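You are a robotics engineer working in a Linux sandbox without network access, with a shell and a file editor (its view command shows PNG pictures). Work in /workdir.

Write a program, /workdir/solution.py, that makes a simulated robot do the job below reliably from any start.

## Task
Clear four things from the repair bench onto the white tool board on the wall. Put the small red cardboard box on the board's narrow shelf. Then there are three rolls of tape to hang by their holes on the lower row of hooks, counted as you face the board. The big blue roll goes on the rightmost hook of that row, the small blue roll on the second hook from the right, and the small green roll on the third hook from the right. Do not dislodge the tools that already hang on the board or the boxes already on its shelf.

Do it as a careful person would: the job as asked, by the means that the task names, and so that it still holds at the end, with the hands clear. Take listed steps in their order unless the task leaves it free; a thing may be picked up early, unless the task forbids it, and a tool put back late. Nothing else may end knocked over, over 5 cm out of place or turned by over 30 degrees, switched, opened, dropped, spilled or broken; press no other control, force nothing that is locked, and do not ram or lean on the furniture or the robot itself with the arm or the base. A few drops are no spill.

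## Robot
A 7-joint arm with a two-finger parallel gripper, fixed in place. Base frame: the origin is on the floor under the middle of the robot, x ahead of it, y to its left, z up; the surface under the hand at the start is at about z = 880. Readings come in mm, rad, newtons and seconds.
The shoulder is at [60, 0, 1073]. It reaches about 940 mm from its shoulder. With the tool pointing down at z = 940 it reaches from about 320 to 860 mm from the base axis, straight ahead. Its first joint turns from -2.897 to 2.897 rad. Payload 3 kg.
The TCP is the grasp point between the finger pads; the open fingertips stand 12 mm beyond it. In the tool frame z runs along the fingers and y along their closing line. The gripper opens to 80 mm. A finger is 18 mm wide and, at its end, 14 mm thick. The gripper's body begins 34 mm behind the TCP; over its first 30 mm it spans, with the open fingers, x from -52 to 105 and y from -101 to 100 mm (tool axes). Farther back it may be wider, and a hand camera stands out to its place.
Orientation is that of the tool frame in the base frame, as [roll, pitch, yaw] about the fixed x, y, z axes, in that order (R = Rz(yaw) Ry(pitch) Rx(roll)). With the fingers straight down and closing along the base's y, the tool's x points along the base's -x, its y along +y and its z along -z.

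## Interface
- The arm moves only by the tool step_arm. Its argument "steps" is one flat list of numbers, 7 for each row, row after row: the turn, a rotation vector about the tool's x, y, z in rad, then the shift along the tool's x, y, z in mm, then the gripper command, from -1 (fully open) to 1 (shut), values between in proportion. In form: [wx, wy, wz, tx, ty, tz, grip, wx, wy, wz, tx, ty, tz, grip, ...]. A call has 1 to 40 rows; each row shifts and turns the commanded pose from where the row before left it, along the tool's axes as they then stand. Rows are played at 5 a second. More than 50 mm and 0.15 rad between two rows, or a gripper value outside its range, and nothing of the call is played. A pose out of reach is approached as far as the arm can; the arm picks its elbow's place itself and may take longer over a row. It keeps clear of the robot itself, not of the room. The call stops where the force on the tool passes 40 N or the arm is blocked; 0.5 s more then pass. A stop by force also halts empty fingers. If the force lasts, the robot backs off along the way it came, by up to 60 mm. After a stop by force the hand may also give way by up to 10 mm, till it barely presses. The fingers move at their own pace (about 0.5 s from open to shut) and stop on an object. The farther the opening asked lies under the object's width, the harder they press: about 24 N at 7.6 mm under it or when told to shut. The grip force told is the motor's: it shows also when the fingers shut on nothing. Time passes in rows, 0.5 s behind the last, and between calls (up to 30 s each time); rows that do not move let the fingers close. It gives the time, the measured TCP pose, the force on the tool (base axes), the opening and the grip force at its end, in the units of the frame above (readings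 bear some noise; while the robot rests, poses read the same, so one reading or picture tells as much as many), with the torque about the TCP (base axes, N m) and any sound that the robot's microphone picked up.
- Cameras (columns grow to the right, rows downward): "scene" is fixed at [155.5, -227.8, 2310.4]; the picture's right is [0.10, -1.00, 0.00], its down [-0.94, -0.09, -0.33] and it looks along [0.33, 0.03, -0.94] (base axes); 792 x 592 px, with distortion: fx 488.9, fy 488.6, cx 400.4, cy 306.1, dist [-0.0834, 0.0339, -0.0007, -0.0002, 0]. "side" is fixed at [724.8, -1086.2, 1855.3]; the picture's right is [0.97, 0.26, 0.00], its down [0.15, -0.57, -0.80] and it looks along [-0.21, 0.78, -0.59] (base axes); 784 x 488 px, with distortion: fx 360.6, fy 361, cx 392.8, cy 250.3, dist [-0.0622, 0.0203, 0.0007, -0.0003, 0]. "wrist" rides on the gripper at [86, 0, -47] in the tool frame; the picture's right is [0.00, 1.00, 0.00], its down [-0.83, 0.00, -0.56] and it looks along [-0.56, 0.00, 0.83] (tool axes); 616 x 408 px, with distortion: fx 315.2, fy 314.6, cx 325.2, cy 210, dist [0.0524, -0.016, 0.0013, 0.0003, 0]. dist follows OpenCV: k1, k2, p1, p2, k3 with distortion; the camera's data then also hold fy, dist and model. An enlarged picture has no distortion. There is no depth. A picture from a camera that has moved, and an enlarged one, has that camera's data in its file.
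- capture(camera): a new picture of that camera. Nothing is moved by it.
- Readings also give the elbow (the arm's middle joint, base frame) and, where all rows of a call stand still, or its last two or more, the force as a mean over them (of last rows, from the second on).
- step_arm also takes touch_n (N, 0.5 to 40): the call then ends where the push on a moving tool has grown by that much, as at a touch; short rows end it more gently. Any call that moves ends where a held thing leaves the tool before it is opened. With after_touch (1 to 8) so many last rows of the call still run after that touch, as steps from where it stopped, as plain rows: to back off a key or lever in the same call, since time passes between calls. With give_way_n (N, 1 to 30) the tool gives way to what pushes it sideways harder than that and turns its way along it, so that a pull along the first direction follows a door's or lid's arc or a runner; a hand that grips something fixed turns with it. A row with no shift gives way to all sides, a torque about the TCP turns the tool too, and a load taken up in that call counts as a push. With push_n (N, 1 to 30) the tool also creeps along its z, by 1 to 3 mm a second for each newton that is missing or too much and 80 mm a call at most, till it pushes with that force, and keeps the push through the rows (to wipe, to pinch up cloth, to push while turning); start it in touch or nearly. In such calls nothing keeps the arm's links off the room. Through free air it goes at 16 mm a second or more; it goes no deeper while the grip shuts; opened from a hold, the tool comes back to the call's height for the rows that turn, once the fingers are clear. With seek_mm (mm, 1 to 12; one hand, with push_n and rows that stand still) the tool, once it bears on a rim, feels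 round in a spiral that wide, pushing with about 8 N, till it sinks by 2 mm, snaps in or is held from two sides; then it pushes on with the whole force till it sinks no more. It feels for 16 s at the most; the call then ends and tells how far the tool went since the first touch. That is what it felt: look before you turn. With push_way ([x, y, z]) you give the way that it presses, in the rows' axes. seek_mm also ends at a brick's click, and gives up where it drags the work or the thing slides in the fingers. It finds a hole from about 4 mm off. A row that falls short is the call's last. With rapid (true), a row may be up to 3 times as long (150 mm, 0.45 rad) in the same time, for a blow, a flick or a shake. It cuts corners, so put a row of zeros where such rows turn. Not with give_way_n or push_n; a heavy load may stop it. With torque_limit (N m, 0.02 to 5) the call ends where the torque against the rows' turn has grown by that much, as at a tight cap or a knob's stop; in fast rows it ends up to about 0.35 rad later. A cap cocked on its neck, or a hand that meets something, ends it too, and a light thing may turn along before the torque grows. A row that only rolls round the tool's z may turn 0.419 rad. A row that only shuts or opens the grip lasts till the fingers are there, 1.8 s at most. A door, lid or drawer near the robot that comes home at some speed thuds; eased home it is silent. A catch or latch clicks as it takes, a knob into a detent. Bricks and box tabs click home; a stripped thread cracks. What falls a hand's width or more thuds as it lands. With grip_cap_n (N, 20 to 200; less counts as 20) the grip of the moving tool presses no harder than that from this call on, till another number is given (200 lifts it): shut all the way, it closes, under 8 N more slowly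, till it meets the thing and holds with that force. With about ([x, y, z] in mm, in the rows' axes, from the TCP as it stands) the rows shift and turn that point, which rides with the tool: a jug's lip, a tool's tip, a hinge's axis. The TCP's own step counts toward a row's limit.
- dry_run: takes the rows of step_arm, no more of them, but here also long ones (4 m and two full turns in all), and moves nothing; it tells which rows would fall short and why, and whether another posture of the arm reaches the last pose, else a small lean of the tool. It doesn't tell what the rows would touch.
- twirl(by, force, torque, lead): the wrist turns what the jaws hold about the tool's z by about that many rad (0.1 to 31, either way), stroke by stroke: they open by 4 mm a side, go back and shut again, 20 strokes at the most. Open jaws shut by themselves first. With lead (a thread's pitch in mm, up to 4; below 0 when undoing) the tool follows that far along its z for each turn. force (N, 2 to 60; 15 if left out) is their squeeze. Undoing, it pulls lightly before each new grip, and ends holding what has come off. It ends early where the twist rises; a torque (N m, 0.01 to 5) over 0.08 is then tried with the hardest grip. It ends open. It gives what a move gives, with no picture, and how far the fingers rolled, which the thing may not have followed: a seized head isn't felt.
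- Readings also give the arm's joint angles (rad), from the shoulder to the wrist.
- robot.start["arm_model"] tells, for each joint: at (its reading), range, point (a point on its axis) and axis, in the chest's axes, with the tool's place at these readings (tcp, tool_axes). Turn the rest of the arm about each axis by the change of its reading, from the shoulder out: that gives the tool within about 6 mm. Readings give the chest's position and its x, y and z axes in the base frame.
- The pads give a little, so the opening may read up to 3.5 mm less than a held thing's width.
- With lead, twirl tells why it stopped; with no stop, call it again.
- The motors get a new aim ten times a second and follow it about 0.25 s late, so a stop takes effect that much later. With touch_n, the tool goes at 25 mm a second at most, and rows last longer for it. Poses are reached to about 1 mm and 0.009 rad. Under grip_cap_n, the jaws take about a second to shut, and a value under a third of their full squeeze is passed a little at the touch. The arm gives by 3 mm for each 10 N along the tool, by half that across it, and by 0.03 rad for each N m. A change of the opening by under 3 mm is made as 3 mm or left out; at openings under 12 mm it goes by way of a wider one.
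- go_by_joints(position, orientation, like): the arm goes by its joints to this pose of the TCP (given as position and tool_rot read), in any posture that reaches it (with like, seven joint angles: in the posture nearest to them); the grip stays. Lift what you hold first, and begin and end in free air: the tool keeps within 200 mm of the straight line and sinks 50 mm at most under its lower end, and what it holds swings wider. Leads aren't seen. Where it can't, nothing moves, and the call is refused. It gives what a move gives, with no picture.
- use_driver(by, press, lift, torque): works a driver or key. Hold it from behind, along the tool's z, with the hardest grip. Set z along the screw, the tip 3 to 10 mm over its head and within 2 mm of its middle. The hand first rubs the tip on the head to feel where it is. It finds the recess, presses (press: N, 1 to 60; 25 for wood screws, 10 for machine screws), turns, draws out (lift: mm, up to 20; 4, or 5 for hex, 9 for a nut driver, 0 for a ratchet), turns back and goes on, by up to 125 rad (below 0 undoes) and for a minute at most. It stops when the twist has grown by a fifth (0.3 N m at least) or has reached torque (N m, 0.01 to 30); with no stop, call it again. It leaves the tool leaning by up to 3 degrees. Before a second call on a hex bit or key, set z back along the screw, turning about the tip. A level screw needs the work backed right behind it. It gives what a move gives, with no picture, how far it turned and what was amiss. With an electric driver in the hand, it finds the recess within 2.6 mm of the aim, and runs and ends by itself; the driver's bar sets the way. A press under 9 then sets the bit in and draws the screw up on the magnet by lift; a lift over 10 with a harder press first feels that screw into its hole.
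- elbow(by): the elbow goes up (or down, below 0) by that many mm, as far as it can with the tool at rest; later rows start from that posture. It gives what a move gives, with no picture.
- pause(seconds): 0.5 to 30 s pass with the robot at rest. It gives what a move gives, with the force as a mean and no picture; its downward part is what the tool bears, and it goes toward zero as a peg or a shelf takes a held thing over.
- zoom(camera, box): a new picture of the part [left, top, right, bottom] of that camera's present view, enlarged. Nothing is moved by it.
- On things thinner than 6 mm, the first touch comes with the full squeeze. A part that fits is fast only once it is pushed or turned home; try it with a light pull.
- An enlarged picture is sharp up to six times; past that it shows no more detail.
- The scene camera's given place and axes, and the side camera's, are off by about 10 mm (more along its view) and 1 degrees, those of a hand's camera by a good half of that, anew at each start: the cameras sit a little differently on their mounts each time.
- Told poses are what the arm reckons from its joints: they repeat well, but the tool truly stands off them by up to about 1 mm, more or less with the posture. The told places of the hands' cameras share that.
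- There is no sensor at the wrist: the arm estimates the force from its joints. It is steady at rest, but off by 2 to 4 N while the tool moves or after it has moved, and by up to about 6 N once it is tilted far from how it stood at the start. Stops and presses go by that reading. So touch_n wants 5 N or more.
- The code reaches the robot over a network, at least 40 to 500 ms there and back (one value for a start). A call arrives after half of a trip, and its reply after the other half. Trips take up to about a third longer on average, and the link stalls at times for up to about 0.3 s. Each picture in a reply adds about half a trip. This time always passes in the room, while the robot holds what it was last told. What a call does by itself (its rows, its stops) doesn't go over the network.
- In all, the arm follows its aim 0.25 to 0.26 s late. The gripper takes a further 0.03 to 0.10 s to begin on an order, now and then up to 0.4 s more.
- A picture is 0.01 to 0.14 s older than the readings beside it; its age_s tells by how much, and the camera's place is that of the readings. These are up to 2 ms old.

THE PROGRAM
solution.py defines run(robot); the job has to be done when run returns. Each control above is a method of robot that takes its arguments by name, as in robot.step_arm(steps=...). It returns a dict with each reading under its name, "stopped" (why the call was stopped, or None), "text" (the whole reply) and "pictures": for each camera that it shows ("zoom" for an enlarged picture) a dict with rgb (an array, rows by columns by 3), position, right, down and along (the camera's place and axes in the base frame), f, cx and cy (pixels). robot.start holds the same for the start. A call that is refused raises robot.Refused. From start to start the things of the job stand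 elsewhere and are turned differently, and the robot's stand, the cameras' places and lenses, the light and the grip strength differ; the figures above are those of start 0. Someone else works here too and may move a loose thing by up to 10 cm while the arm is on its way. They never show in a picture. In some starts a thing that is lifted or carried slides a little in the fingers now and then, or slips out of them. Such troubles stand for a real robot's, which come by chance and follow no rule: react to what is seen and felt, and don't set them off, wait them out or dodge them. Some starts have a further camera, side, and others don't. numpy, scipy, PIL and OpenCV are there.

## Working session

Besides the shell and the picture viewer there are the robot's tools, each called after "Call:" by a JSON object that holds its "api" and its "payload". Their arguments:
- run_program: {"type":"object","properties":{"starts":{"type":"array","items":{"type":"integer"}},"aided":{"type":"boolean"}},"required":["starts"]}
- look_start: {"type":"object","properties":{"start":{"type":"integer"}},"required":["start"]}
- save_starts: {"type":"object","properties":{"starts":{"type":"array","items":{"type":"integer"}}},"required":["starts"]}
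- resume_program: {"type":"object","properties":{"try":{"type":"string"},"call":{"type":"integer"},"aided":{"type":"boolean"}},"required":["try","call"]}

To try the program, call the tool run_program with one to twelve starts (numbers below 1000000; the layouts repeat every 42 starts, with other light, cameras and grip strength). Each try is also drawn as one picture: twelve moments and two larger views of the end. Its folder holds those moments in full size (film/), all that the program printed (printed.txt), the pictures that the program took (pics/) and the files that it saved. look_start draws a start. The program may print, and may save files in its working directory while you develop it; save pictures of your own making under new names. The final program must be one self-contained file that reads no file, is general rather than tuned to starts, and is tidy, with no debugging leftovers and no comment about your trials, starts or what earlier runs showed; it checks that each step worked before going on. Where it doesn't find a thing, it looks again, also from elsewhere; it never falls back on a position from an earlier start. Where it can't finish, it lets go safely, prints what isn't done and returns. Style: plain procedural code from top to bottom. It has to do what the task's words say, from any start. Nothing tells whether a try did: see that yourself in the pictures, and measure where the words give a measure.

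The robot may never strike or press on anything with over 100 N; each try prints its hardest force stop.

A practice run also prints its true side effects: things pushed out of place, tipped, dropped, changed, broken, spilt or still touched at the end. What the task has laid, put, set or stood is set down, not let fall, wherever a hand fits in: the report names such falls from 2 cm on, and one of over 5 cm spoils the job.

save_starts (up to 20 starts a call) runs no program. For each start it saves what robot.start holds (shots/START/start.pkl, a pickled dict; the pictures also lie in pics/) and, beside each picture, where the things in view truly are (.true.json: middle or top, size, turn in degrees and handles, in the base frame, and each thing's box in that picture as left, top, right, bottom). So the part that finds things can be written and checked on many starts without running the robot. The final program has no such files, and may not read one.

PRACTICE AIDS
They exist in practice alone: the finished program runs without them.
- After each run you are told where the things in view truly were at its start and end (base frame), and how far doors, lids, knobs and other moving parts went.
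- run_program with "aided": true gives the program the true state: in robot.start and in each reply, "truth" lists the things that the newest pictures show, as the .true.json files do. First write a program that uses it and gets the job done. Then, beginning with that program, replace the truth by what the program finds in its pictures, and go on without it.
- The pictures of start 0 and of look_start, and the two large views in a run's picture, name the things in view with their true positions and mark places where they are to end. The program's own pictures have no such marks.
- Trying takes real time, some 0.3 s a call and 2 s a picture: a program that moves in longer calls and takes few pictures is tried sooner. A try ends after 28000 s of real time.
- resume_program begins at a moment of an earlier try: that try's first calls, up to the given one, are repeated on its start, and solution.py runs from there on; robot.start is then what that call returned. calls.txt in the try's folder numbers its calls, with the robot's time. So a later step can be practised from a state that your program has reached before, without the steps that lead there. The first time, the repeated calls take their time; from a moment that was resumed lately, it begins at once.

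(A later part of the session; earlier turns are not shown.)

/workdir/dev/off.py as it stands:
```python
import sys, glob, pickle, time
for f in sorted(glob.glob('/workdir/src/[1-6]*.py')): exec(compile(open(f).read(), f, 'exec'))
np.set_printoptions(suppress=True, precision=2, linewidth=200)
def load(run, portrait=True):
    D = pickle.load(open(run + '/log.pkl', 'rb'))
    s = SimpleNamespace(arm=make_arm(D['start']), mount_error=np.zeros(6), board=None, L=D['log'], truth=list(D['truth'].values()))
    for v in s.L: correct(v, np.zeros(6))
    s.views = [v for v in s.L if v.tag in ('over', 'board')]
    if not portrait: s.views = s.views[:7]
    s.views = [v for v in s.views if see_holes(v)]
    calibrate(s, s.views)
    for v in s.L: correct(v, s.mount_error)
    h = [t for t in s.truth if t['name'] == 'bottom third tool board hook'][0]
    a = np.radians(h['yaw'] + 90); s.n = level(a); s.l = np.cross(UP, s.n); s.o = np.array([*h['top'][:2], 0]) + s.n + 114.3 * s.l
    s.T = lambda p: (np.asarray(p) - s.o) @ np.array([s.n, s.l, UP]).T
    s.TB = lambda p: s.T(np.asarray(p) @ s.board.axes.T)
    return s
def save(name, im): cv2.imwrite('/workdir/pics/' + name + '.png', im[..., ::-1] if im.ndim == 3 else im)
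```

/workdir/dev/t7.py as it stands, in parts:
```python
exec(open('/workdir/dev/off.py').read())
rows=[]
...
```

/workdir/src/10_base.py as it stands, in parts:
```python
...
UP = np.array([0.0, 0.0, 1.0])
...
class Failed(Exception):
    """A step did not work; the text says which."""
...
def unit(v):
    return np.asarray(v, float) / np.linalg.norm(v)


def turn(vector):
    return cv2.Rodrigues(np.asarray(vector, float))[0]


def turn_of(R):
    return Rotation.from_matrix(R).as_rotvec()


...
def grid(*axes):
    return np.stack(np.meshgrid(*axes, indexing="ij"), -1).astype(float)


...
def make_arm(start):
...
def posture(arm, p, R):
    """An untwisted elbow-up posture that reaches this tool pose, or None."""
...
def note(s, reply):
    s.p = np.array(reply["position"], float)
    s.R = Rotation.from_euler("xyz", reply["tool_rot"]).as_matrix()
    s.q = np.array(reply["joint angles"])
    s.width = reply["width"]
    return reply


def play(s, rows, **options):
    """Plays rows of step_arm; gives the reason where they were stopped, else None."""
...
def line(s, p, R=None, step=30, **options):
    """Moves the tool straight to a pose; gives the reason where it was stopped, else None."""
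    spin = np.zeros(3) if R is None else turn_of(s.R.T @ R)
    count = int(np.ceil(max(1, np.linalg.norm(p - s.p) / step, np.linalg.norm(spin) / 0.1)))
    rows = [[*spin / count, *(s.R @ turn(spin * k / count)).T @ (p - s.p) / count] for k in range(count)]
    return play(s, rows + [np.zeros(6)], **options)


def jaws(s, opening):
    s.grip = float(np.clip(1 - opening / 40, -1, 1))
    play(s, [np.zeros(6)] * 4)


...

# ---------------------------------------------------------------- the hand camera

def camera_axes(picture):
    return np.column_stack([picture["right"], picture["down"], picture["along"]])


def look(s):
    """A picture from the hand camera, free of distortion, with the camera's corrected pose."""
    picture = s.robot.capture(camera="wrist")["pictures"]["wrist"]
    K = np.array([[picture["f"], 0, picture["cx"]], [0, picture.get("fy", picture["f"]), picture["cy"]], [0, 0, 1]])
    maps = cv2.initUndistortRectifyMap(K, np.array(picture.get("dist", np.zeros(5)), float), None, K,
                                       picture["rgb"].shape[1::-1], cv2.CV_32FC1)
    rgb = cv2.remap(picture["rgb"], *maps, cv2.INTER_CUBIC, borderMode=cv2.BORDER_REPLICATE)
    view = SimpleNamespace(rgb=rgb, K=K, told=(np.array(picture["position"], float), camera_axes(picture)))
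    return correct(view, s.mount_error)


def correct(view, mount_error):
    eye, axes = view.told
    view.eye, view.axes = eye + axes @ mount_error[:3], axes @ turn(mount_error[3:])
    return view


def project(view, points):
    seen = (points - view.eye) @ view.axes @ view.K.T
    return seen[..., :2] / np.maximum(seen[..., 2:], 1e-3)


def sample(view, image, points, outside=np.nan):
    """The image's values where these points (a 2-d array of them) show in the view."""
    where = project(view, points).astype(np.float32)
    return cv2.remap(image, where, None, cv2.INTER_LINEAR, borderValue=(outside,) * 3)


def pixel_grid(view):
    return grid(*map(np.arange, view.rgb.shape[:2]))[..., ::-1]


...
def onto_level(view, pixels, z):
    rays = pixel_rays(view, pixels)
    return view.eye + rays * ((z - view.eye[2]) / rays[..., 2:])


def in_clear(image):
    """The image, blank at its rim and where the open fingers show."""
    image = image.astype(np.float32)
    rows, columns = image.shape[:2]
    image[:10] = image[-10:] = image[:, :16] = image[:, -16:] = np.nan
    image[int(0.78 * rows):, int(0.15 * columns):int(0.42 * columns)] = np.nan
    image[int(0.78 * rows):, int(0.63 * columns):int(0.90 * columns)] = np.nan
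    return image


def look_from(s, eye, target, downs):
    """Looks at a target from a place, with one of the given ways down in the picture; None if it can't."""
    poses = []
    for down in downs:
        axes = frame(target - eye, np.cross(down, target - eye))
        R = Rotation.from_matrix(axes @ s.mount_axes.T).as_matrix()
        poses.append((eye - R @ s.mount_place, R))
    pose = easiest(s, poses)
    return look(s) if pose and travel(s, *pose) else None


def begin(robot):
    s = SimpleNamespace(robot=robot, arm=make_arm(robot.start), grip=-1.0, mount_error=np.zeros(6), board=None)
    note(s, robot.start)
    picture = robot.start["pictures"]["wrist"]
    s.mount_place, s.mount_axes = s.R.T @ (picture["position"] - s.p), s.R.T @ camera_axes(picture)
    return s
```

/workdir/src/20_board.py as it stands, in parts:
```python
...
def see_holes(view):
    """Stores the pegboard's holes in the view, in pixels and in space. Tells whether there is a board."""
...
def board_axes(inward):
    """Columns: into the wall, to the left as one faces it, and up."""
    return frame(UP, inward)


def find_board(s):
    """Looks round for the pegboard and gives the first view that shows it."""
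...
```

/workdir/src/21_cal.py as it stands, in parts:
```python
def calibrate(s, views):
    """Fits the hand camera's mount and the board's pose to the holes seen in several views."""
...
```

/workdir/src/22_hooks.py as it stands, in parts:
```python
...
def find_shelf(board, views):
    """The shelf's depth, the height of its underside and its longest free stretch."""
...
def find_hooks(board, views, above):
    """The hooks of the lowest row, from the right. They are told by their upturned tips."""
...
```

View /workdir/pics/t3.png

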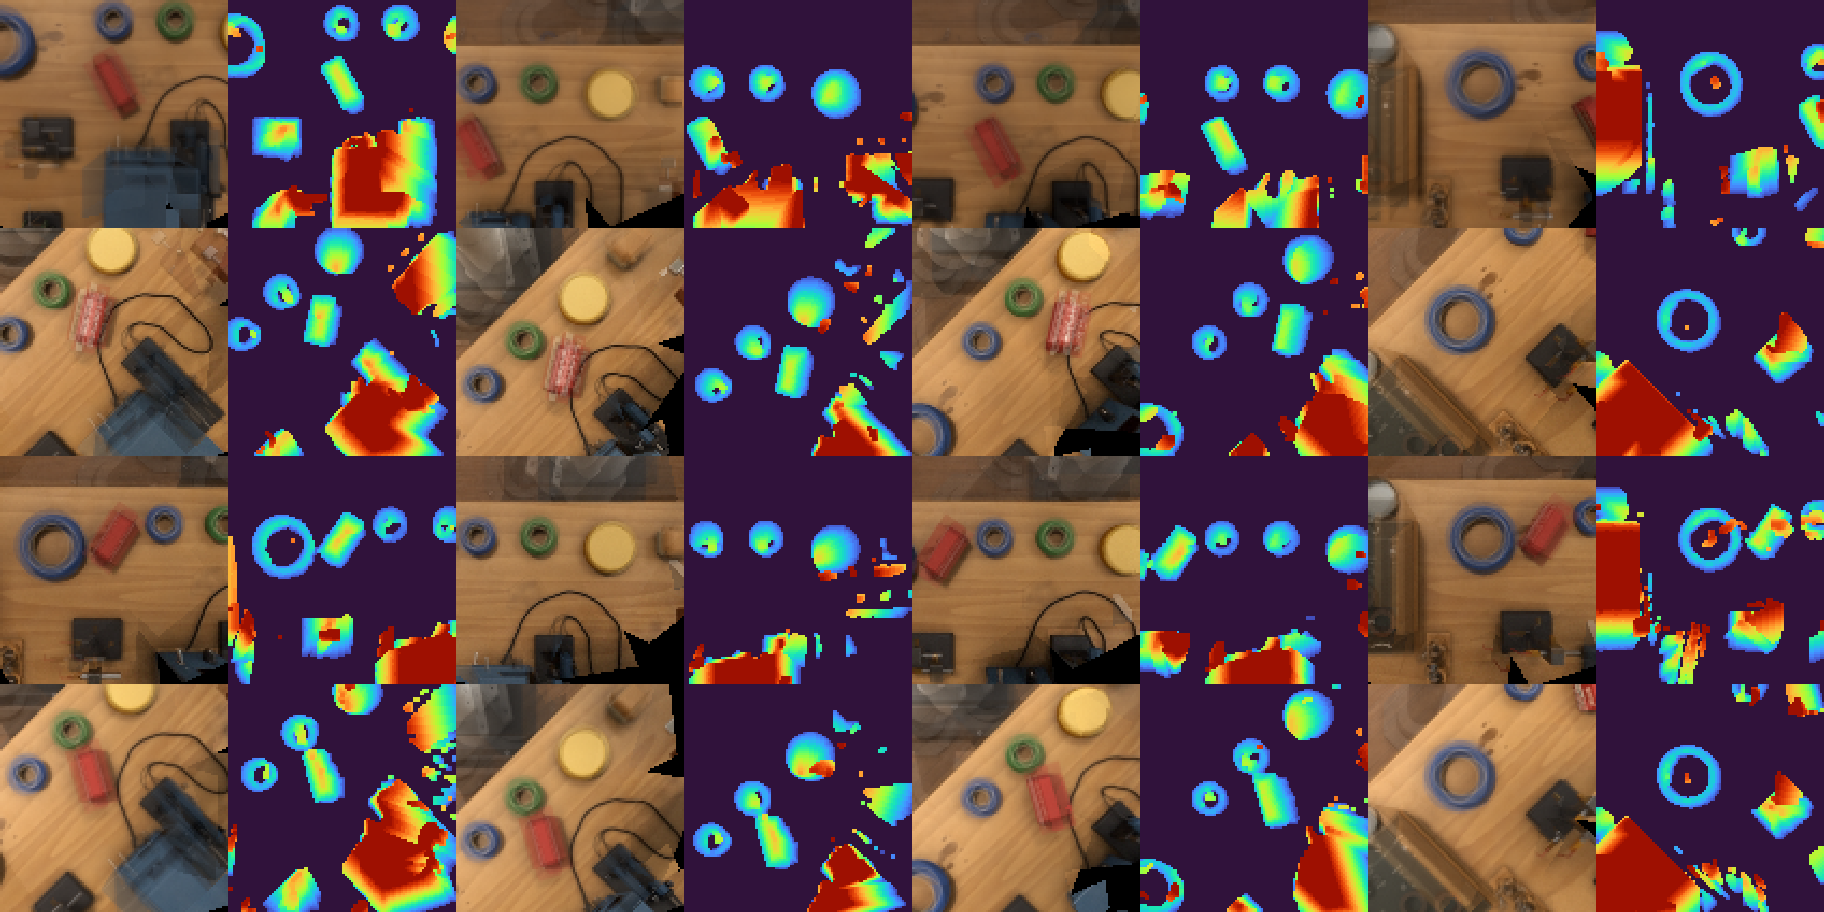

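```bash
cd /workdir; python - <<'E'
s=open('src/10_base.py').read()

# motion helpers
a=s.index('def jaws(s, opening):'); b=s.index('# ---------------------------------------------------------------- the hand camera')
s=s[:a]+'''def advance(s, p, R=None, **options):
    """A straight move close to things. It has to get there, and back_out can retrace it."""
    s.way_back.append((s.p, s.R))
    stopped = line(s, p, R, **options)
    if np.linalg.norm(s.p - p) > 4:
        raise Failed(f"a move fell short ({stopped})")


def back_out(s):
    while s.way_back:
        line(s, *s.way_back.pop(), step=20)


def lower(s, p, slack):
    """Goes gently to p, and stops early only at a touch within slack of it."""
    for touch in (6, 14):
        line(s, p, step=5, touch_n=touch)
        if np.linalg.norm(s.p - p) < slack:
            return
    raise Failed("something was in the way")


def jaws(s, opening):
    s.grip = float(np.clip(1 - opening / 40, -1, 1))
    play(s, [np.zeros(6)] * 4)


def travel(s, p, R):
    """Goes through free air to a pose, in an elbow-up posture. Tells whether it got there."""
    q = posture(s.arm, p, R)
    if q is None:
        return False
    s.way_back = []
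    try:
        note(s, s.robot.go_by_joints(position=p.tolist(), like=q.tolist(),
                                     orientation=Rotation.from_matrix(R).as_euler("xyz").tolist()))
    except s.robot.Refused:
        line(s, p, R)
    return np.linalg.norm(s.p - p) < 5


'''+s[b:]
s=s.replace('''    view = SimpleNamespace(rgb=rgb, K=K, told=(np.array(picture["position"], float), camera_axes(picture)))
    return correct(view, s.mount_error)
''','''    view = SimpleNamespace(rgb=rgb, K=K, told=(np.array(picture["position"], float), camera_axes(picture)))
    correct(view, s.mount_error)
    view.hidden = fingers_and_rim(view, s.p, s.R, s.width)
    return view
''')
a=s.index('def in_clear('); b=s.index('def look_from(')
s=s[:a]+'''def silhouette(view, points):
    """The pixels that the convex hull of these points covers."""
    hull = cv2.convexHull(np.clip(project(view, points), -5000, 5000).round().astype(np.int32))
    return cv2.fillConvexPoly(np.zeros(view.rgb.shape[:2], np.uint8), hull, 1) > 0


def fingers_and_rim(view, p, R, width):
    hidden = np.ones(view.rgb.shape[:2], bool)
    hidden[10:-10, 16:-16] = False
    for side in (1, -1):
        corners = [[x * half, side * (width / 2 + y), z]
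                   for z, half, thick in ((15, 12, 18), (-34, 20, 36)) for x in (1, -1) for y in (-2, thick)]
        hidden |= silhouette(view, p + corners @ R.T)
    return hidden


def in_clear(view, image):
    """The image, blank where the view shows the fingers or has its rim."""
    image = image.astype(np.float32)
    image[view.hidden] = np.nan
    return image


'''+s[b:]
s=s.replace('''    s = SimpleNamespace(robot=robot, arm=make_arm(robot.start), grip=-1.0, mount_error=np.zeros(6), board=None)
''','''    s = SimpleNamespace(robot=robot, arm=make_arm(robot.start), grip=-1.0, way_back=[],
                        mount_error=np.zeros(6), board=None, held=None)
''')
open('src/10_base.py','w').write(s)
import re
for f in ('src/21_cal.py','src/22_hooks.py','src/30_bench.py'):
    s=open(f).read(); s=s.replace('in_clear(','in_clear(view, '); open(f,'w').write(s)
E
cat > src/23_survey.py <<'E'

def survey_board(s):
    """Finds the board, calibrates the hand camera on it, and measures its shelf and its hooks."""
    view = find_board(s)
    axes = board_axes(view.inward)
    shoulder = s.arm.shoulder @ axes
    face, _, height = np.median(view.places @ axes, axis=0)
    s.board = SimpleNamespace(face=face, inward=axes[:, 0])
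    front = look_from(s, axes @ [face - 520, shoulder[1], height], axes @ [face, shoulder[1], height], [UP])
    seen = np.vstack([view.places, front.places] if front and see_holes(front) else [view.places]) @ axes
    _, middle, height = (seen.min(0) + seen.max(0)) / 2
    views = [front if front and see_holes(front) else view]
    for nearer in (0, 50):
        for out, aside, above, down in ((420, 210, -170, UP), (420, 0, -170, UP), (420, -210, -170, UP),
                                        (460, -210, 70, UP), (450, 0, 100, UP), (460, 210, 70, UP),
                                        (440, 120, -60, axes[:, 1])):
            eye = np.array([face - out + nearer, (middle + shoulder[1]) / 2 + aside - 40, height + above - nearer])
            target = axes @ [face, middle + 0.3 * aside - 80, height - 30]
            for back in range(0, 125, 25):
                view = look_from(s, axes @ (eye + back * unit(shoulder - eye)), target, [down])
                if view:
                    views += [view] * see_holes(view)
                    break
        try:
            calibrate(s, views)
            s.shelf = find_shelf(s.board, views)
            s.hooks = find_hooks(s.board, views, s.shelf.underside + 90)
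            return
        except Failed as trouble:
            failure = trouble
    raise failure

E
cat > src/30_bench.py <<'E'

# ---------------------------------------------------------------- the bench

def log_colour(s, view, blur):
    """The logarithms of red, green and blue, taking the board as white."""
    return np.log(cv2.GaussianBlur(view.rgb.astype(np.float32), (0, 0), blur) / s.board.white + 0.04)


def square(middle, half, step):
    """A level grid of places round a middle."""
    span = np.arange(-half, half + 1, step)
    return middle + grid(span, span, [0])[:, :, 0]


def look_down(s, angle, radius=450):
    """A wide view of the bench, so many degrees to the left of the way to the wall."""
    way = turn(UP * np.radians(angle)) @ s.board.inward
    eye = radius * way + (s.arm.shoulder[2] + 350) * UP
    return look_from(s, eye, eye + way - 4.7 * UP, [np.cross(UP, way), np.cross(way, UP), way])


def look_round(s, place):
    """Views of a place on the bench from five sides."""
    way = unit(place * [1, 1, 0])
    middle = way * np.clip(place @ way, 420, 680) + (s.bench + 380) * UP
    downs = [turn(UP * angle) @ way for angle in np.radians(np.arange(0, 360, 45))]
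    views = [look_from(s, middle + 140 * turn(UP * angle) @ way, place + 40 * UP, downs)
             for angle in np.radians([180, 108, 36, -36, -108])]
    return [view for view in views if view]


def bench_height(s, views, places, heights):
    """The height at which the fine grain seen in the views agrees best."""
    grains = [in_clear(view, np.tanh(40 * (log_colour(s, view, 1.2) - log_colour(s, view, 4)).mean(2)))
              for view in views]
    scores = []
    for z in heights:
        seen = [sample(view, grain, places + z * UP) for view, grain in zip(views, grains)]
        products = np.array([a * b for a, b in combinations(seen, 2)])
        scores.append(np.nansum(products) / (np.isfinite(products).sum() + 500))
    return heights[np.argmax(scores)]


def bench_edge(s, views):
    """How far toward the wall the bench's front edge lies: the sharpest long line at the bench's height."""
    ins = np.arange(100.0, s.board.face - 350)
    places = grid(ins, np.arange(-600, 601, 8), [s.bench])[:, :, 0] @ s.board.axes.T
    steps = []
    for view in views:
        change = np.gradient(sample(view, in_clear(view, log_colour(s, view, 0.8)), places), axis=0)
        step = np.linalg.norm(np.ma.median(np.ma.masked_invalid(change), axis=1).filled(0), axis=1)
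        usable = (np.isfinite(change[..., 0]).sum(1) > 30) & (ins < view.eye @ s.board.inward)
        steps.append(np.where(usable, step, np.nan))
    return ins[np.nan_to_num(np.sort(steps, axis=0)[:2].mean(0)).argmax()]


def survey_bench(s, things):
    """Measures the bench's height and front edge, and notes where the things lie."""
    views = [view for view in (look_down(s, angle) for angle in (30, 0, -30, -60)) if view]
    if len(views) < 2:
        raise Failed("the bench could not be looked at")
    s.bench = bench_height(s, views, square(0, 800, 8), s.arm.shoulder[2] + np.arange(-450, 50, 2))
    s.edge = bench_edge(s, views)
    for thing, view in product(things, views):
        spot(s, view, thing)


def clutter(s, views, middle):
    """Points on top of all that stands on the bench round a place: what no view sees bare bench through."""
    places = square(np.r_[middle[:2], s.bench], 200, 4)
    on_bench = places @ s.board.inward > s.edge + 4
    levels = np.arange(8, 140, 4)
    solid = np.tile(on_bench, (len(levels), 1, 1))
    witnesses = np.zeros(solid.shape, int)
    for view in views:
        colour = log_colour(s, view, 0.8)
        wood = np.ma.median(np.ma.masked_invalid(sample(view, in_clear(view, colour), places)[on_bench]), axis=0)
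        red, green, blue = np.moveaxis(colour - wood.filled(0), 2, 0)
        gloss = blue - green
        bare = (np.abs(red - green + 0.45 * gloss) < 0.07) & (np.abs(gloss) < 0.3) & (green > -0.3)
        bare = ndimage.binary_opening(bare, iterations=3)
        bare |= onto_level(view, pixel_grid(view), s.bench) @ s.board.inward < s.edge + 4
        seen = np.array([sample(view, in_clear(view, bare), places + z * UP) for z in levels])
        solid &= ~(seen > 0.5)
        witnesses += np.isfinite(seen)
    solid = ndimage.binary_opening(solid & (witnesses >= 2), np.ones((2, 2, 2)))
    tops = (solid * levels[:, None, None]).max(0)
    return (places + tops[..., None] * UP)[tops > 0]

E
cat > src/40_things.py <<'E'

# ---------------------------------------------------------------- the things

def new_thing(name, colour, hook=None, core_range=None):
    """A roll's size is (outer radius, radius of its card core, width); the box's is its three sides."""
    return SimpleNamespace(name=name, colour=colour, hook=hook, roll=hook is not None, core_range=core_range,
                           centre=None, axes=np.eye(3), size=None)


def altered(thing, **changes):
    return SimpleNamespace(**{**vars(thing), **changes})


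def colour_mask(s, view, colour):
    red, green, blue = np.moveaxis(log_colour(s, view, 0.6), 2, 0)
    if colour == "red":
        return (red - green > 0.52) & (red + blue - 2 * green > 0.3)
    if colour == "green":
        return (green - red > 0.1) & (green - blue > 0.1)
    return (blue - red > 0.17) & (blue - green > 0.08)


def circle(radius, z):
    angles = np.linspace(0, 2 * np.pi, 48, endpoint=False)
    return np.column_stack([radius * np.cos(angles), radius * np.sin(angles), np.full(48, z)])


def corners(thing, grow=0):
    """Points whose convex hull is the thing, or the thing grown by a margin."""
    if thing.roll:
        local = np.vstack([circle(thing.size[0] + grow, side * (thing.size[2] / 2 + grow)) for side in (1, -1)])
    else:
        local = np.array(list(product((1, -1), repeat=3))) * (thing.size / 2 + grow)
    return thing.centre + local @ thing.axes.T


def rolls_seen(s, view, thing):
    """Rings of the roll's colour and size that lie on the bench."""
    mask = colour_mask(s, view, thing.colour)
    contours, links = cv2.findContours(mask.astype(np.uint8), cv2.RETR_CCOMP, cv2.CHAIN_APPROX_NONE)
    for k, contour in enumerate(contours):
        if links[0, k, 3] < 0 or len(contour) < 20:
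            continue
        hole = onto_level(view, contour[:, 0], s.bench + 20)[:, :2].astype(np.float32)
        (x, y), core = cv2.minEnclosingCircle(hole)
        if not thing.core_range[0] < core < thing.core_range[1] or cv2.contourArea(hole) < 0.7 * np.pi * core ** 2:
            continue
        radii = np.arange(core + 3, 2.2 * core)
        rings = np.array([circle(radius, s.bench + 20) for radius in radii]) + [x, y, 0]
        beyond = sample(view, mask.astype(np.float32), rings, outside=0).mean(1) < 0.5
        if beyond.any() and not beyond[0]:
            yield altered(thing, centre=np.array([x, y, s.bench + 10]), axes=np.eye(3),
                          size=np.array([radii[beyond.argmax()], core, 20]))


def boxes_seen(s, view, thing):
    """Patches of the box's colour and of a small box's size that lie on the bench."""
    mask = colour_mask(s, view, thing.colour)
    redness = log_colour(s, view, 0.6) @ [1, -1, 0]
    bridge = int(16 * view.K[0, 0] / (view.eye[2] - s.bench)) | 1
    patches, count = ndimage.label(cv2.dilate(ndimage.binary_opening(mask).astype(np.uint8), np.ones((bridge, bridge))))
    for k in range(1, count + 1):
        patch = mask & (patches == k)
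        if patch.sum() < 150 or np.percentile(redness[patch], 70) < 0.65 or (view.hidden & (patches == k)).any():
            continue
        points = onto_level(view, np.argwhere(patch)[:, ::-1], s.bench + 25)[:, :2].astype(np.float32)
        (x, y), sides, angle = cv2.minAreaRect(points)
        if 40 < max(sides) < 150 and 22 < min(sides) < 85:
            yield altered(thing, centre=np.array([x, y, s.bench + 20]), size=np.array([max(sides), min(sides), 40]),
                          axes=turn(UP * np.radians(angle + 90 * (sides[1] > sides[0]))))


def sightings(s, view, thing):
    """What could be the thing in this view, within reach on the bench; the nearest to its last place first."""
    found = [seen for seen in (rolls_seen if thing.roll else boxes_seen)(s, view, thing)
             if s.edge - 20 < seen.centre @ s.board.inward < s.board.face and np.hypot(*seen.centre[:2]) < 950]
    last = np.zeros(3) if thing.centre is None else thing.centre
    return sorted(found, key=lambda seen: np.linalg.norm(seen.centre - last))


def spot(s, view, thing):
    """Notes where the thing lies if the view shows it, and tells whether it does."""
    found = sightings(s, view, thing)
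    if found:
        thing.centre = found[0].centre
    return bool(found)


def colour_edges(s, view, thing, margin):
    """The pixels on the rim of the thing's colour near where it should be: (outer rim, rim of the hole)."""
    mask = colour_mask(s, view, thing.colour)
    near = silhouette(view, corners(thing, margin))
    if not thing.roll:
        mask = (ndimage.binary_opening(mask) & near).astype(np.uint8)
        if mask.any():
            cv2.fillConvexPoly(mask, cv2.convexHull(cv2.findNonZero(mask)), 1)
        mask = mask > 0
    rim = mask & ~ndimage.binary_erosion(mask) & near & ~view.hidden
    slope = np.dstack(np.gradient(cv2.GaussianBlur(mask.astype(np.float32), (0, 0), 1.5))[::-1])[rim]
    slope /= np.linalg.norm(slope, axis=1, keepdims=True) + 1e-6
    pixels = np.argwhere(rim)[:, ::-1] - 0.5 * slope
    outer = np.sum(slope * (project(view, thing.centre) - pixels), axis=1) > 0
    return pixels[outer], pixels[~outer & thing.roll]


def outside_by(view, points, pixels):
    """How far, in mm at the points' distance, each pixel lies outside their convex hull."""
    shown = project(view, points)
    hull = shown[cv2.convexHull(shown.astype(np.float32), returnPoints=False)[:, 0]]
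    normals = (np.roll(hull, -1, axis=0) - hull) @ [[0, -1], [1, 0]]
    normals /= np.linalg.norm(normals, axis=1, keepdims=True) + 1e-9
    scale = (points.mean(0) - view.eye) @ view.axes[:, 2] / view.K[0, 0]
    return scale * (pixels @ normals.T - np.sum(hull * normals, axis=1)).max(1)


def rim_misfit(thing, views, edges):
    """How far the seen rims are from the thing's; a rim that falls short of it, as at a label, counts less."""
    misfits = []
    for view, (outer, inner) in zip(views, edges):
        gap = outside_by(view, corners(thing), outer)
        misfits.append(gap if thing.roll else np.where(gap < 0, 0.5 * gap, gap))
        if thing.roll:
            face = np.sign((view.eye - thing.centre) @ thing.axes[:, 2]) * thing.size[2] / 2
            misfits.append(outside_by(view, thing.centre + circle(thing.size[1], face) @ thing.axes.T, inner))
    return np.concatenate(misfits)


def fit(s, views, shape, spread):
    """Fits shape(x) to the views, x being about 0 give or take spread. Gives it and the length of rim that fits."""
    x = np.zeros(len(spread))
    for margin, scale in ((20, 4.0), (10, 1.5), (5, 0.7)):
        edges = [colour_edges(s, view, shape(x * spread), margin) for view in views]
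        x = least_squares(lambda x: np.r_[rim_misfit(shape(x * spread), views, edges), x], x,
                          loss="cauchy", f_scale=scale, max_nfev=30).x
    thing = shape(x * spread)
    distance = np.mean([np.linalg.norm(thing.centre - view.eye) for view in views])
    fitting = np.sum(np.abs(rim_misfit(thing, views, edges)) < 1.5)
    return thing, fitting * distance / views[0].K[0, 0] / len(views)


def fit_on_bench(s, views, thing, resize):
    """The thing's place on the bench, and with resize its size too."""
    def shape(x):
        size = thing.size + x[3:] if resize else thing.size
        return altered(thing, size=size, axes=turn(UP * x[2]) @ thing.axes,
                       centre=np.r_[thing.centre[:2] + x[:2], s.bench + size[2] / 2])

    return fit(s, views, shape, np.array([10, 10, 0.2] + [10] * 3 * resize))


def inspect(s, thing):
    """Measures the thing and what stands round it. Looks over the whole bench where it is not at its last place."""
    for angle in (None, None, -30, -60, 0, 30, 60, -90, 90):
        if angle is not None:
            view = look_down(s, angle)
            if not (view and spot(s, view, thing)):
                continue
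        if thing.centre is None:
            continue
        views = look_round(s, np.r_[thing.centre[:2], s.bench])
        found = [seen[0] for seen in (sightings(s, view, thing) for view in views) if seen]
        if not found:
            thing.centre = None
            continue
        thing.centre = found[-1].centre
        if len(found) < 3 or max(np.linalg.norm(seen.centre - thing.centre) for seen in found) > 25:
            continue
        s.bench = bench_height(s, views, square(thing.centre * [1, 1, 0], 150, 3), s.bench + np.arange(-8, 8, 0.5))
        fitted, rim = fit_on_bench(s, views, min(found, key=lambda seen: seen.size[1]), resize=True)
        if rim > 120:
            vars(thing).update(vars(fitted))
            tops = clutter(s, views, thing.centre)
            local = (tops - thing.centre) @ thing.axes
            own = (np.hypot(*local.T[:2]) < thing.size[0] + 5 if thing.roll
                   else (np.abs(local[:, :2]) < thing.size[:2] / 2 + 8).all(1))
            return tops[~own]
    raise Failed("it was not found on the bench")


def in_hand(s):
    """The held thing, in the tool's frame, as a new picture shows it: it may have slid in the fingers."""
    check_hold(s)
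    held = s.held

    def shape(x):
        return altered(held, centre=s.p + s.R @ (held.centre + x[:3]), axes=s.R @ turn(x[3:]) @ held.axes)

    seen, rim = fit(s, [look(s)], shape, np.array([5, 0.2, 5, 0.003, 0.1, 0.003]))
    if rim > 25:
        s.held = altered(held, centre=(seen.centre - s.p) @ s.R, axes=s.R.T @ seen.axes)
    return s.held


def check_hold(s):
    if abs(s.width - s.held.grip_width) > 5:
        raise Failed("it slipped out of the fingers")

E
cat > dev/t8.py <<'E'
exec(open('/workdir/dev/off.py').read())
ims=[]
for run in sys.argv[1:]:
    s = load(run); b = s.board
    things=[new_thing('box','red'),new_thing('big','blue',0,(30,60)),new_thing('blue','blue',1,(12,30)),new_thing('green','green',2,(12,30))]
    sw=[v for v in s.L if v.tag=='sweep']
    s.bench=bench_height(s,sw,square(0,800,8),1073+np.arange(-450,50,2.)); s.edge=bench_edge(s,sw); print(run,s.bench,s.TB([s.edge,0,0])[0])
    for th in things:
        print(' ',th.name,[len(sightings(s,v,th)) for v in sw],end=' ')
        for v in sw: spot(s,v,th)
        tag=min({v.tag for v in s.L if v.tag.startswith('close')},key=lambda t:np.linalg.norm(np.array([*map(float,t.split()[-2:])])-th.centre[:2]))
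        V=[v for v in s.L if v.tag==tag]; c=np.array([*map(float,tag.split()[-2:]),0]); t=time.time()
        found=[x[0] for x in (sightings(s,v,th) for v in V) if x]
        s.bench=bench_height(s,V,square(th.centre*[1,1,0],150,3),s.bench+np.arange(-8,8,0.5))
        f,rim=fit_on_bench(s,V,min(found,key=lambda x:x.size[1]),True)
        print(len(found),np.ptp([x.centre for x in found],axis=0)[:2].round(),'err',(f.centre-c).round(1),f.size.round(1),np.degrees(turn_of(f.axes)[2]).round(1),round(rim),round(time.time()-t,1))
    v=s.L[3]; im=v.rgb.copy(); im[v.hidden]=im[v.hidden]//2+[100,0,0]; ims.append(cv2.resize(im,None,fx=.6,fy=.6))
save('t3',np.hstack(ims))
E
python - <<'E'
s=open('/workdir/dev/off.py').read()
s=s.replace("for v in s.L: correct(v, np.zeros(6))","for v in s.L: correct(v, np.zeros(6)); v.hidden = fingers_and_rim(v, v.p, v.R, v.width)")
s=s.replace("s.truth if t['name'] == 'bottom third","s.truth if t['name'] == 'bottom third")
open('/workdir/dev/off.py','w').write(s)
E
python dev/t8.py runs/012_* 2>&1 | tail -40
```

```text
runs/012_start0 879.0 -605.0000174486587
  box [0, 1, 1] 4 [3. 6.] err [  1.2  -0.2 902.9] [90.5 35.8 44.8] 28.5 195 0.3
  big [0, 0, 1] 4 [4. 4.] err [  1.3  -0.3 893. ] [55.7 41.4 23.9] -0.3 539 0.3
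  blue [0, 1, 1] 4 [2. 2.] err [  1.1  -0.4 889.4] [30.3 20.6 18.8] 2.7 255 0.4
  green [0, 1, 1] 4 [2. 1.] err [  0.9  -0.3 889.1] [30.1 20.7 19.1] -1.5 262 0.4
runs/012_start57 879.0 -606.1936242178731
  box [1, 0, 0] 4 [2. 2.] err [  0.7   0.4 899.8] [89.9 42.1 38.6] 168.0 235 0.3
  big [0, 1, 1] 4 [3. 3.] err [  0.7  -0.5 892.4] [55.7 41.2 24.8] -1.4 532 0.4
  blue [1, 1, 0] 4 [1. 1.] err [  0.1  -0.1 889.5] [30.5 20.4 18.9] -1.3 259 0.4
  green [1, 1, 0] 4 [1. 1.] err [  0.3  -0.1 890.3] [30.5 20.4 17.6] 1.6 253 0.5
runs/012_start60 881.0 -605.0002435032601
  box [0, 1, 0] 4 [2. 7.] err [ -0.4  -1.3 904.3] [90.4 35.1 49.6] 146.4 206 0.3
  big [0, 1, 1] 4 [4. 4.] err [ -0.1  -1.1 892.3] [55.7 41.2 24.5] 0.8 533 0.4
  blue [1, 1, 1] 4 [2. 1.] err [ -0.2  -1.2 888.8] [30.5 20.4 19.7] -2.9 254 0.5
  green [1, 1, 0] 4 [1. 0.] err [ -0.4  -1.1 888.8] [30.4 20.4 18.7] -0.1 258 0.5
runs/012_start7 879.0 -606.3983395179407
  box [1, 0, 0] 4 [4. 7.] err [  0.3   0.4 903.9] [89.4 35.7 45.9] 16.6 209 0.3
  big [0, 1, 1] 4 [2. 2.] err [  0.4  -0.1 892.9] [55.5 41.3 23.8] -0.3 537 0.4
  blue [1, 1, 0] 4 [2. 1.] err [ -0.4  -0.2 889.9] [30.4 20.4 18.7] 1.0 256 0.4
  green [1, 1, 0] 4 [2. 1.] err [  0.   -0.3 889.9] [30.3 20.5 17.9] 0.0 261 0.4
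```

View /workdir/pics/t3.png

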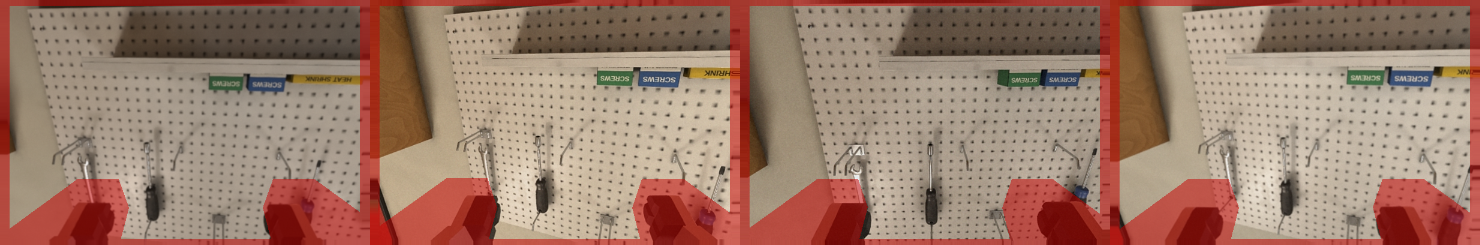

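```bash
cd /workdir; ls; ls src dev runs; cat src/10_base.py
```

```text
dev
pics
runs
shots
solution.py
src
start0
tab.py
dev:
base.py
cal0.pkl
devlog.py
far1.py
far2.py
far3.py
far4.py
far5.py
kin.py
lat.py
mech.py
mont.py
off.py
survey1.py
t1.py
t2.py
t3.py
t4.py
t5.py
t6.py
t7.py
t8.py
tri.py

runs:
002_start1
003_start0
004_start0
005_start7
006_start7
007_start7
008_start7
009_start7
010_start0
010_start7
011_start0
011_start57
011_start60
011_start7
012_start0
012_start57
012_start60
012_start7

src:
10_base.py
20_board.py
21_cal.py
22_hooks.py
23_survey.py
30_bench.py
40_things.py
"""Puts the red box on the tool board's shelf and hangs three rolls of tape on its lower hooks."""
from itertools import combinations, product
from types import SimpleNamespace

import cv2
import numpy as np
from scipy import ndimage
from scipy.optimize import least_squares
from scipy.spatial import cKDTree
from scipy.spatial.transform import Rotation

UP = np.array([0.0, 0.0, 1.0])
X, Y, Z = np.eye(3)
REACH = 719.0                       # shoulder to wrist with the arm stretched out
WRIST_BACK, WRIST_SIDE = 207, 88    # from the TCP to the wrist, along the tool and across it
WALL_GAP = 270                      # kept between the wall and the wrist's axes in free travel
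PITCH = 25.4                        # standard spacing of the holes in a pegboard


class Failed(Exception):
    """A step did not work; the text says which."""


# ---------------------------------------------------------------- geometry

def unit(v):
    return np.asarray(v, float) / np.linalg.norm(v)


def turn(vector):
    return cv2.Rodrigues(np.asarray(vector, float))[0]


def turn_of(R):
    return Rotation.from_matrix(R).as_rotvec()


def frame(z, x):
    """The axes with this z, and with their x as near to the given one as can be."""
    z = unit(z)
    x = unit(x - z * (x @ z))
    return np.column_stack([x, np.cross(z, x), z])


def level(angle):
    return np.array([np.cos(angle), np.sin(angle), 0.0])


def grid(*axes):
    return np.stack(np.meshgrid(*axes, indexing="ij"), -1).astype(float)


# ---------------------------------------------------------------- the arm

def make_arm(start):
    model, chest = start["arm_model"], np.array(start["chest position"])
    low, high = np.array(model["range"]).T
    points = np.array(model["point"]) + chest
    return SimpleNamespace(at=np.array(model["at"]), low=low, high=high, points=points, shoulder=points[0],
                           axes=np.array([unit(a) for a in model["axis"]]),
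                           tcp=np.array(model["tcp"]) + chest, R=np.array(model["tool_axes"]).T)


def forward(arm, q):
    """The tool's pose, and each joint's place and axis, at these joint angles."""
    R, shift, points, axes = np.eye(3), np.zeros(3), [], []
    for i in range(7):
        points.append(R @ arm.points[i] + shift)
        axes.append(R @ arm.axes[i])
        step = turn(axes[i] * (q[i] - arm.at[i]))
        R, shift = step @ R, step @ (shift - points[i]) + points[i]
    return R @ arm.tcp + shift, R @ arm.R, np.array(points), np.array(axes)


def solve_from(arm, p, R, seed):
    """Joint angles for a tool pose, found from a seed posture, or None."""
    low, high = arm.low + 0.08, arm.high - 0.08
    low[3] = 0.5
    q = seed.copy()
    for k in range(90):
        tcp, Q, points, axes = forward(arm, q)
        error = np.r_[p - tcp, 300 * turn_of(R @ Q.T)]
        if k > 30 and error @ error < 0.01:
            return q
        J = np.vstack([np.cross(axes, tcp - points).T, 300 * axes.T])
        pull = np.array([0.1, 0, 0.3, 0, 0.1, 0, 0]) * (seed - q) * (k < 30)
        for _ in range(2):
            damping = (20 + 0.02 * error @ error) * np.eye(6)
            step = pull + J.T @ np.linalg.solve(J @ J.T + damping, error - J @ pull)
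            stuck = ((q <= low) & (step < 0)) | ((q >= high) & (step > 0))
            if not stuck.any():
                break
            J[:, stuck], pull[stuck] = 0, 0
        q = np.clip(q + step * min(1, 0.4 / (np.abs(step).max() + 1e-9)), low, high)
    return q if np.linalg.norm(error) < 1 else None


def stretch(arm, p, R):
    """How far from the shoulder the wrist has to be, at least, for this tool pose."""
    away = (p - arm.shoulder) @ R
    return np.hypot(away[2] - WRIST_BACK, np.hypot(away[0], away[1]) - WRIST_SIDE)


def posture(arm, p, R):
    """An untwisted elbow-up posture that reaches this tool pose, or None."""
    if stretch(arm, p, R) > REACH:
        return None
    toward = p - WRIST_BACK * R[:, 2] - arm.shoulder
    seed = np.array([np.arctan2(toward[1], toward[0]), 0, 0, 1.5, 0, 1.5, 0])
    twist = Rotation.from_matrix(forward(arm, seed)[1].T @ R).as_quat()
    middle = (arm.low[6] + arm.high[6]) / 2
    seed[6] = (2 * np.arctan2(twist[2], twist[3]) - middle + np.pi) % (2 * np.pi) + middle - np.pi
    for wrist_roll in (0, 1, -1):
        q = solve_from(arm, p, R, seed + wrist_roll * np.array([0, 0, 0, 0, 1, 0, -1]))
        if q is not None and abs(q[2]) < 1.0 and abs(q[4]) < 2.3:
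            return q
    return None


def strain(arm, q):
    """A measure of how near a posture comes to the joints' limits."""
    return np.sum(((2 * q - arm.low - arm.high) / (arm.high - arm.low)) ** 4)


def wall_gap(s, q):
    """How far the wrist and the hand are from the wall in this posture."""
    if s.board is None:
        return np.inf
    tcp, _, points, _ = forward(s.arm, q)
    return s.board.face - (np.vstack([points[3:], tcp]) @ s.board.inward).max()


def easiest(s, poses):
    """Of several tool poses in free air, the one that is the easiest to go to, or None."""
    best, lowest = None, np.inf
    for p, R in poses:
        q = posture(s.arm, p, R)
        if q is not None and wall_gap(s, q) > WALL_GAP:
            cost = strain(s.arm, q) + 0.05 * np.sum((q - s.q) ** 2)
            if cost < lowest:
                best, lowest = (p, R), cost
    return best


def note(s, reply):
    s.p = np.array(reply["position"], float)
    s.R = Rotation.from_euler("xyz", reply["tool_rot"]).as_matrix()
    s.q = np.array(reply["joint angles"])
    s.width = reply["width"]
    return reply


def play(s, rows, **options):
    """Plays rows of step_arm; gives the reason where they were stopped, else None."""
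    for first in range(0, len(rows), 40):
        steps = [float(v) for row in rows[first:first + 40] for v in (*row, s.grip)]
        stopped = note(s, s.robot.step_arm(steps=steps, **options))["stopped"]
        if stopped:
            return stopped
    return None


def line(s, p, R=None, step=30, **options):
    """Moves the tool straight to a pose; gives the reason where it was stopped, else None."""
    spin = np.zeros(3) if R is None else turn_of(s.R.T @ R)
    count = int(np.ceil(max(1, np.linalg.norm(p - s.p) / step, np.linalg.norm(spin) / 0.1)))
    rows = [[*spin / count, *(s.R @ turn(spin * k / count)).T @ (p - s.p) / count] for k in range(count)]
    return play(s, rows + [np.zeros(6)], **options)


def advance(s, p, R=None, **options):
    """A straight move close to things. It has to get there, and back_out can retrace it."""
    s.way_back.append((s.p, s.R))
    stopped = line(s, p, R, **options)
    if np.linalg.norm(s.p - p) > 4:
        raise Failed(f"a move fell short ({stopped})")


def back_out(s):
    while s.way_back:
        line(s, *s.way_back.pop(), step=20)


def lower(s, p, slack):
    """Goes gently to p, and stops early only at a touch within slack of it."""
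    for touch in (6, 14):
        line(s, p, step=5, touch_n=touch)
        if np.linalg.norm(s.p - p) < slack:
            return
    raise Failed("something was in the way")


def jaws(s, opening):
    s.grip = float(np.clip(1 - opening / 40, -1, 1))
    play(s, [np.zeros(6)] * 4)


def travel(s, p, R):
    """Goes through free air to a pose, in an elbow-up posture. Tells whether it got there."""
    q = posture(s.arm, p, R)
    if q is None:
        return False
    s.way_back = []
    try:
        note(s, s.robot.go_by_joints(position=p.tolist(), like=q.tolist(),
                                     orientation=Rotation.from_matrix(R).as_euler("xyz").tolist()))
    except s.robot.Refused:
        line(s, p, R)
    return np.linalg.norm(s.p - p) < 5


# ---------------------------------------------------------------- the hand camera

def camera_axes(picture):
    return np.column_stack([picture["right"], picture["down"], picture["along"]])


def look(s):
    """A picture from the hand camera, free of distortion, with the camera's corrected pose."""
    picture = s.robot.capture(camera="wrist")["pictures"]["wrist"]
    K = np.array([[picture["f"], 0, picture["cx"]], [0, picture.get("fy", picture["f"]), picture["cy"]], [0, 0, 1]])
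    maps = cv2.initUndistortRectifyMap(K, np.array(picture.get("dist", np.zeros(5)), float), None, K,
                                       picture["rgb"].shape[1::-1], cv2.CV_32FC1)
    rgb = cv2.remap(picture["rgb"], *maps, cv2.INTER_CUBIC, borderMode=cv2.BORDER_REPLICATE)
    view = SimpleNamespace(rgb=rgb, K=K, told=(np.array(picture["position"], float), camera_axes(picture)))
    correct(view, s.mount_error)
    view.hidden = fingers_and_rim(view, s.p, s.R, s.width)
    return view


def correct(view, mount_error):
    eye, axes = view.told
    view.eye, view.axes = eye + axes @ mount_error[:3], axes @ turn(mount_error[3:])
    return view


def project(view, points):
    seen = (points - view.eye) @ view.axes @ view.K.T
    return seen[..., :2] / np.maximum(seen[..., 2:], 1e-3)


def sample(view, image, points, outside=np.nan):
    """The image's values where these points (a 2-d array of them) show in the view."""
    where = project(view, points).astype(np.float32)
    return cv2.remap(image, where, None, cv2.INTER_LINEAR, borderValue=(outside,) * 3)


def pixel_grid(view):
    return grid(*map(np.arange, view.rgb.shape[:2]))[..., ::-1]


def pixel_rays(view, pixels):
    return np.insert(pixels, 2, 1, axis=-1) @ np.linalg.inv(view.K).T @ view.axes.T


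def onto_level(view, pixels, z):
    rays = pixel_rays(view, pixels)
    return view.eye + rays * ((z - view.eye[2]) / rays[..., 2:])


def silhouette(view, points):
    """The pixels that the convex hull of these points covers."""
    hull = cv2.convexHull(np.clip(project(view, points), -5000, 5000).round().astype(np.int32))
    return cv2.fillConvexPoly(np.zeros(view.rgb.shape[:2], np.uint8), hull, 1) > 0


def fingers_and_rim(view, p, R, width):
    hidden = np.ones(view.rgb.shape[:2], bool)
    hidden[10:-10, 16:-16] = False
    for side in (1, -1):
        corners = [[x * half, side * (width / 2 + y), z]
                   for z, half, thick in ((15, 12, 18), (-34, 20, 36)) for x in (1, -1) for y in (-2, thick)]
        hidden |= silhouette(view, p + corners @ R.T)
    return hidden


def in_clear(view, image):
    """The image, blank where the view shows the fingers or has its rim."""
    image = image.astype(np.float32)
    image[view.hidden] = np.nan
    return image


def look_from(s, eye, target, downs):
    """Looks at a target from a place, with one of the given ways down in the picture; None if it can't."""
    poses = []
    for down in downs:
        axes = frame(target - eye, np.cross(down, target - eye))
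        R = Rotation.from_matrix(axes @ s.mount_axes.T).as_matrix()
        poses.append((eye - R @ s.mount_place, R))
    pose = easiest(s, poses)
    return look(s) if pose and travel(s, *pose) else None


def begin(robot):
    s = SimpleNamespace(robot=robot, arm=make_arm(robot.start), grip=-1.0, way_back=[],
                        mount_error=np.zeros(6), board=None, held=None)
    note(s, robot.start)
    picture = robot.start["pictures"]["wrist"]
    s.mount_place, s.mount_axes = s.R.T @ (picture["position"] - s.p), s.R.T @ camera_axes(picture)
    return s
```

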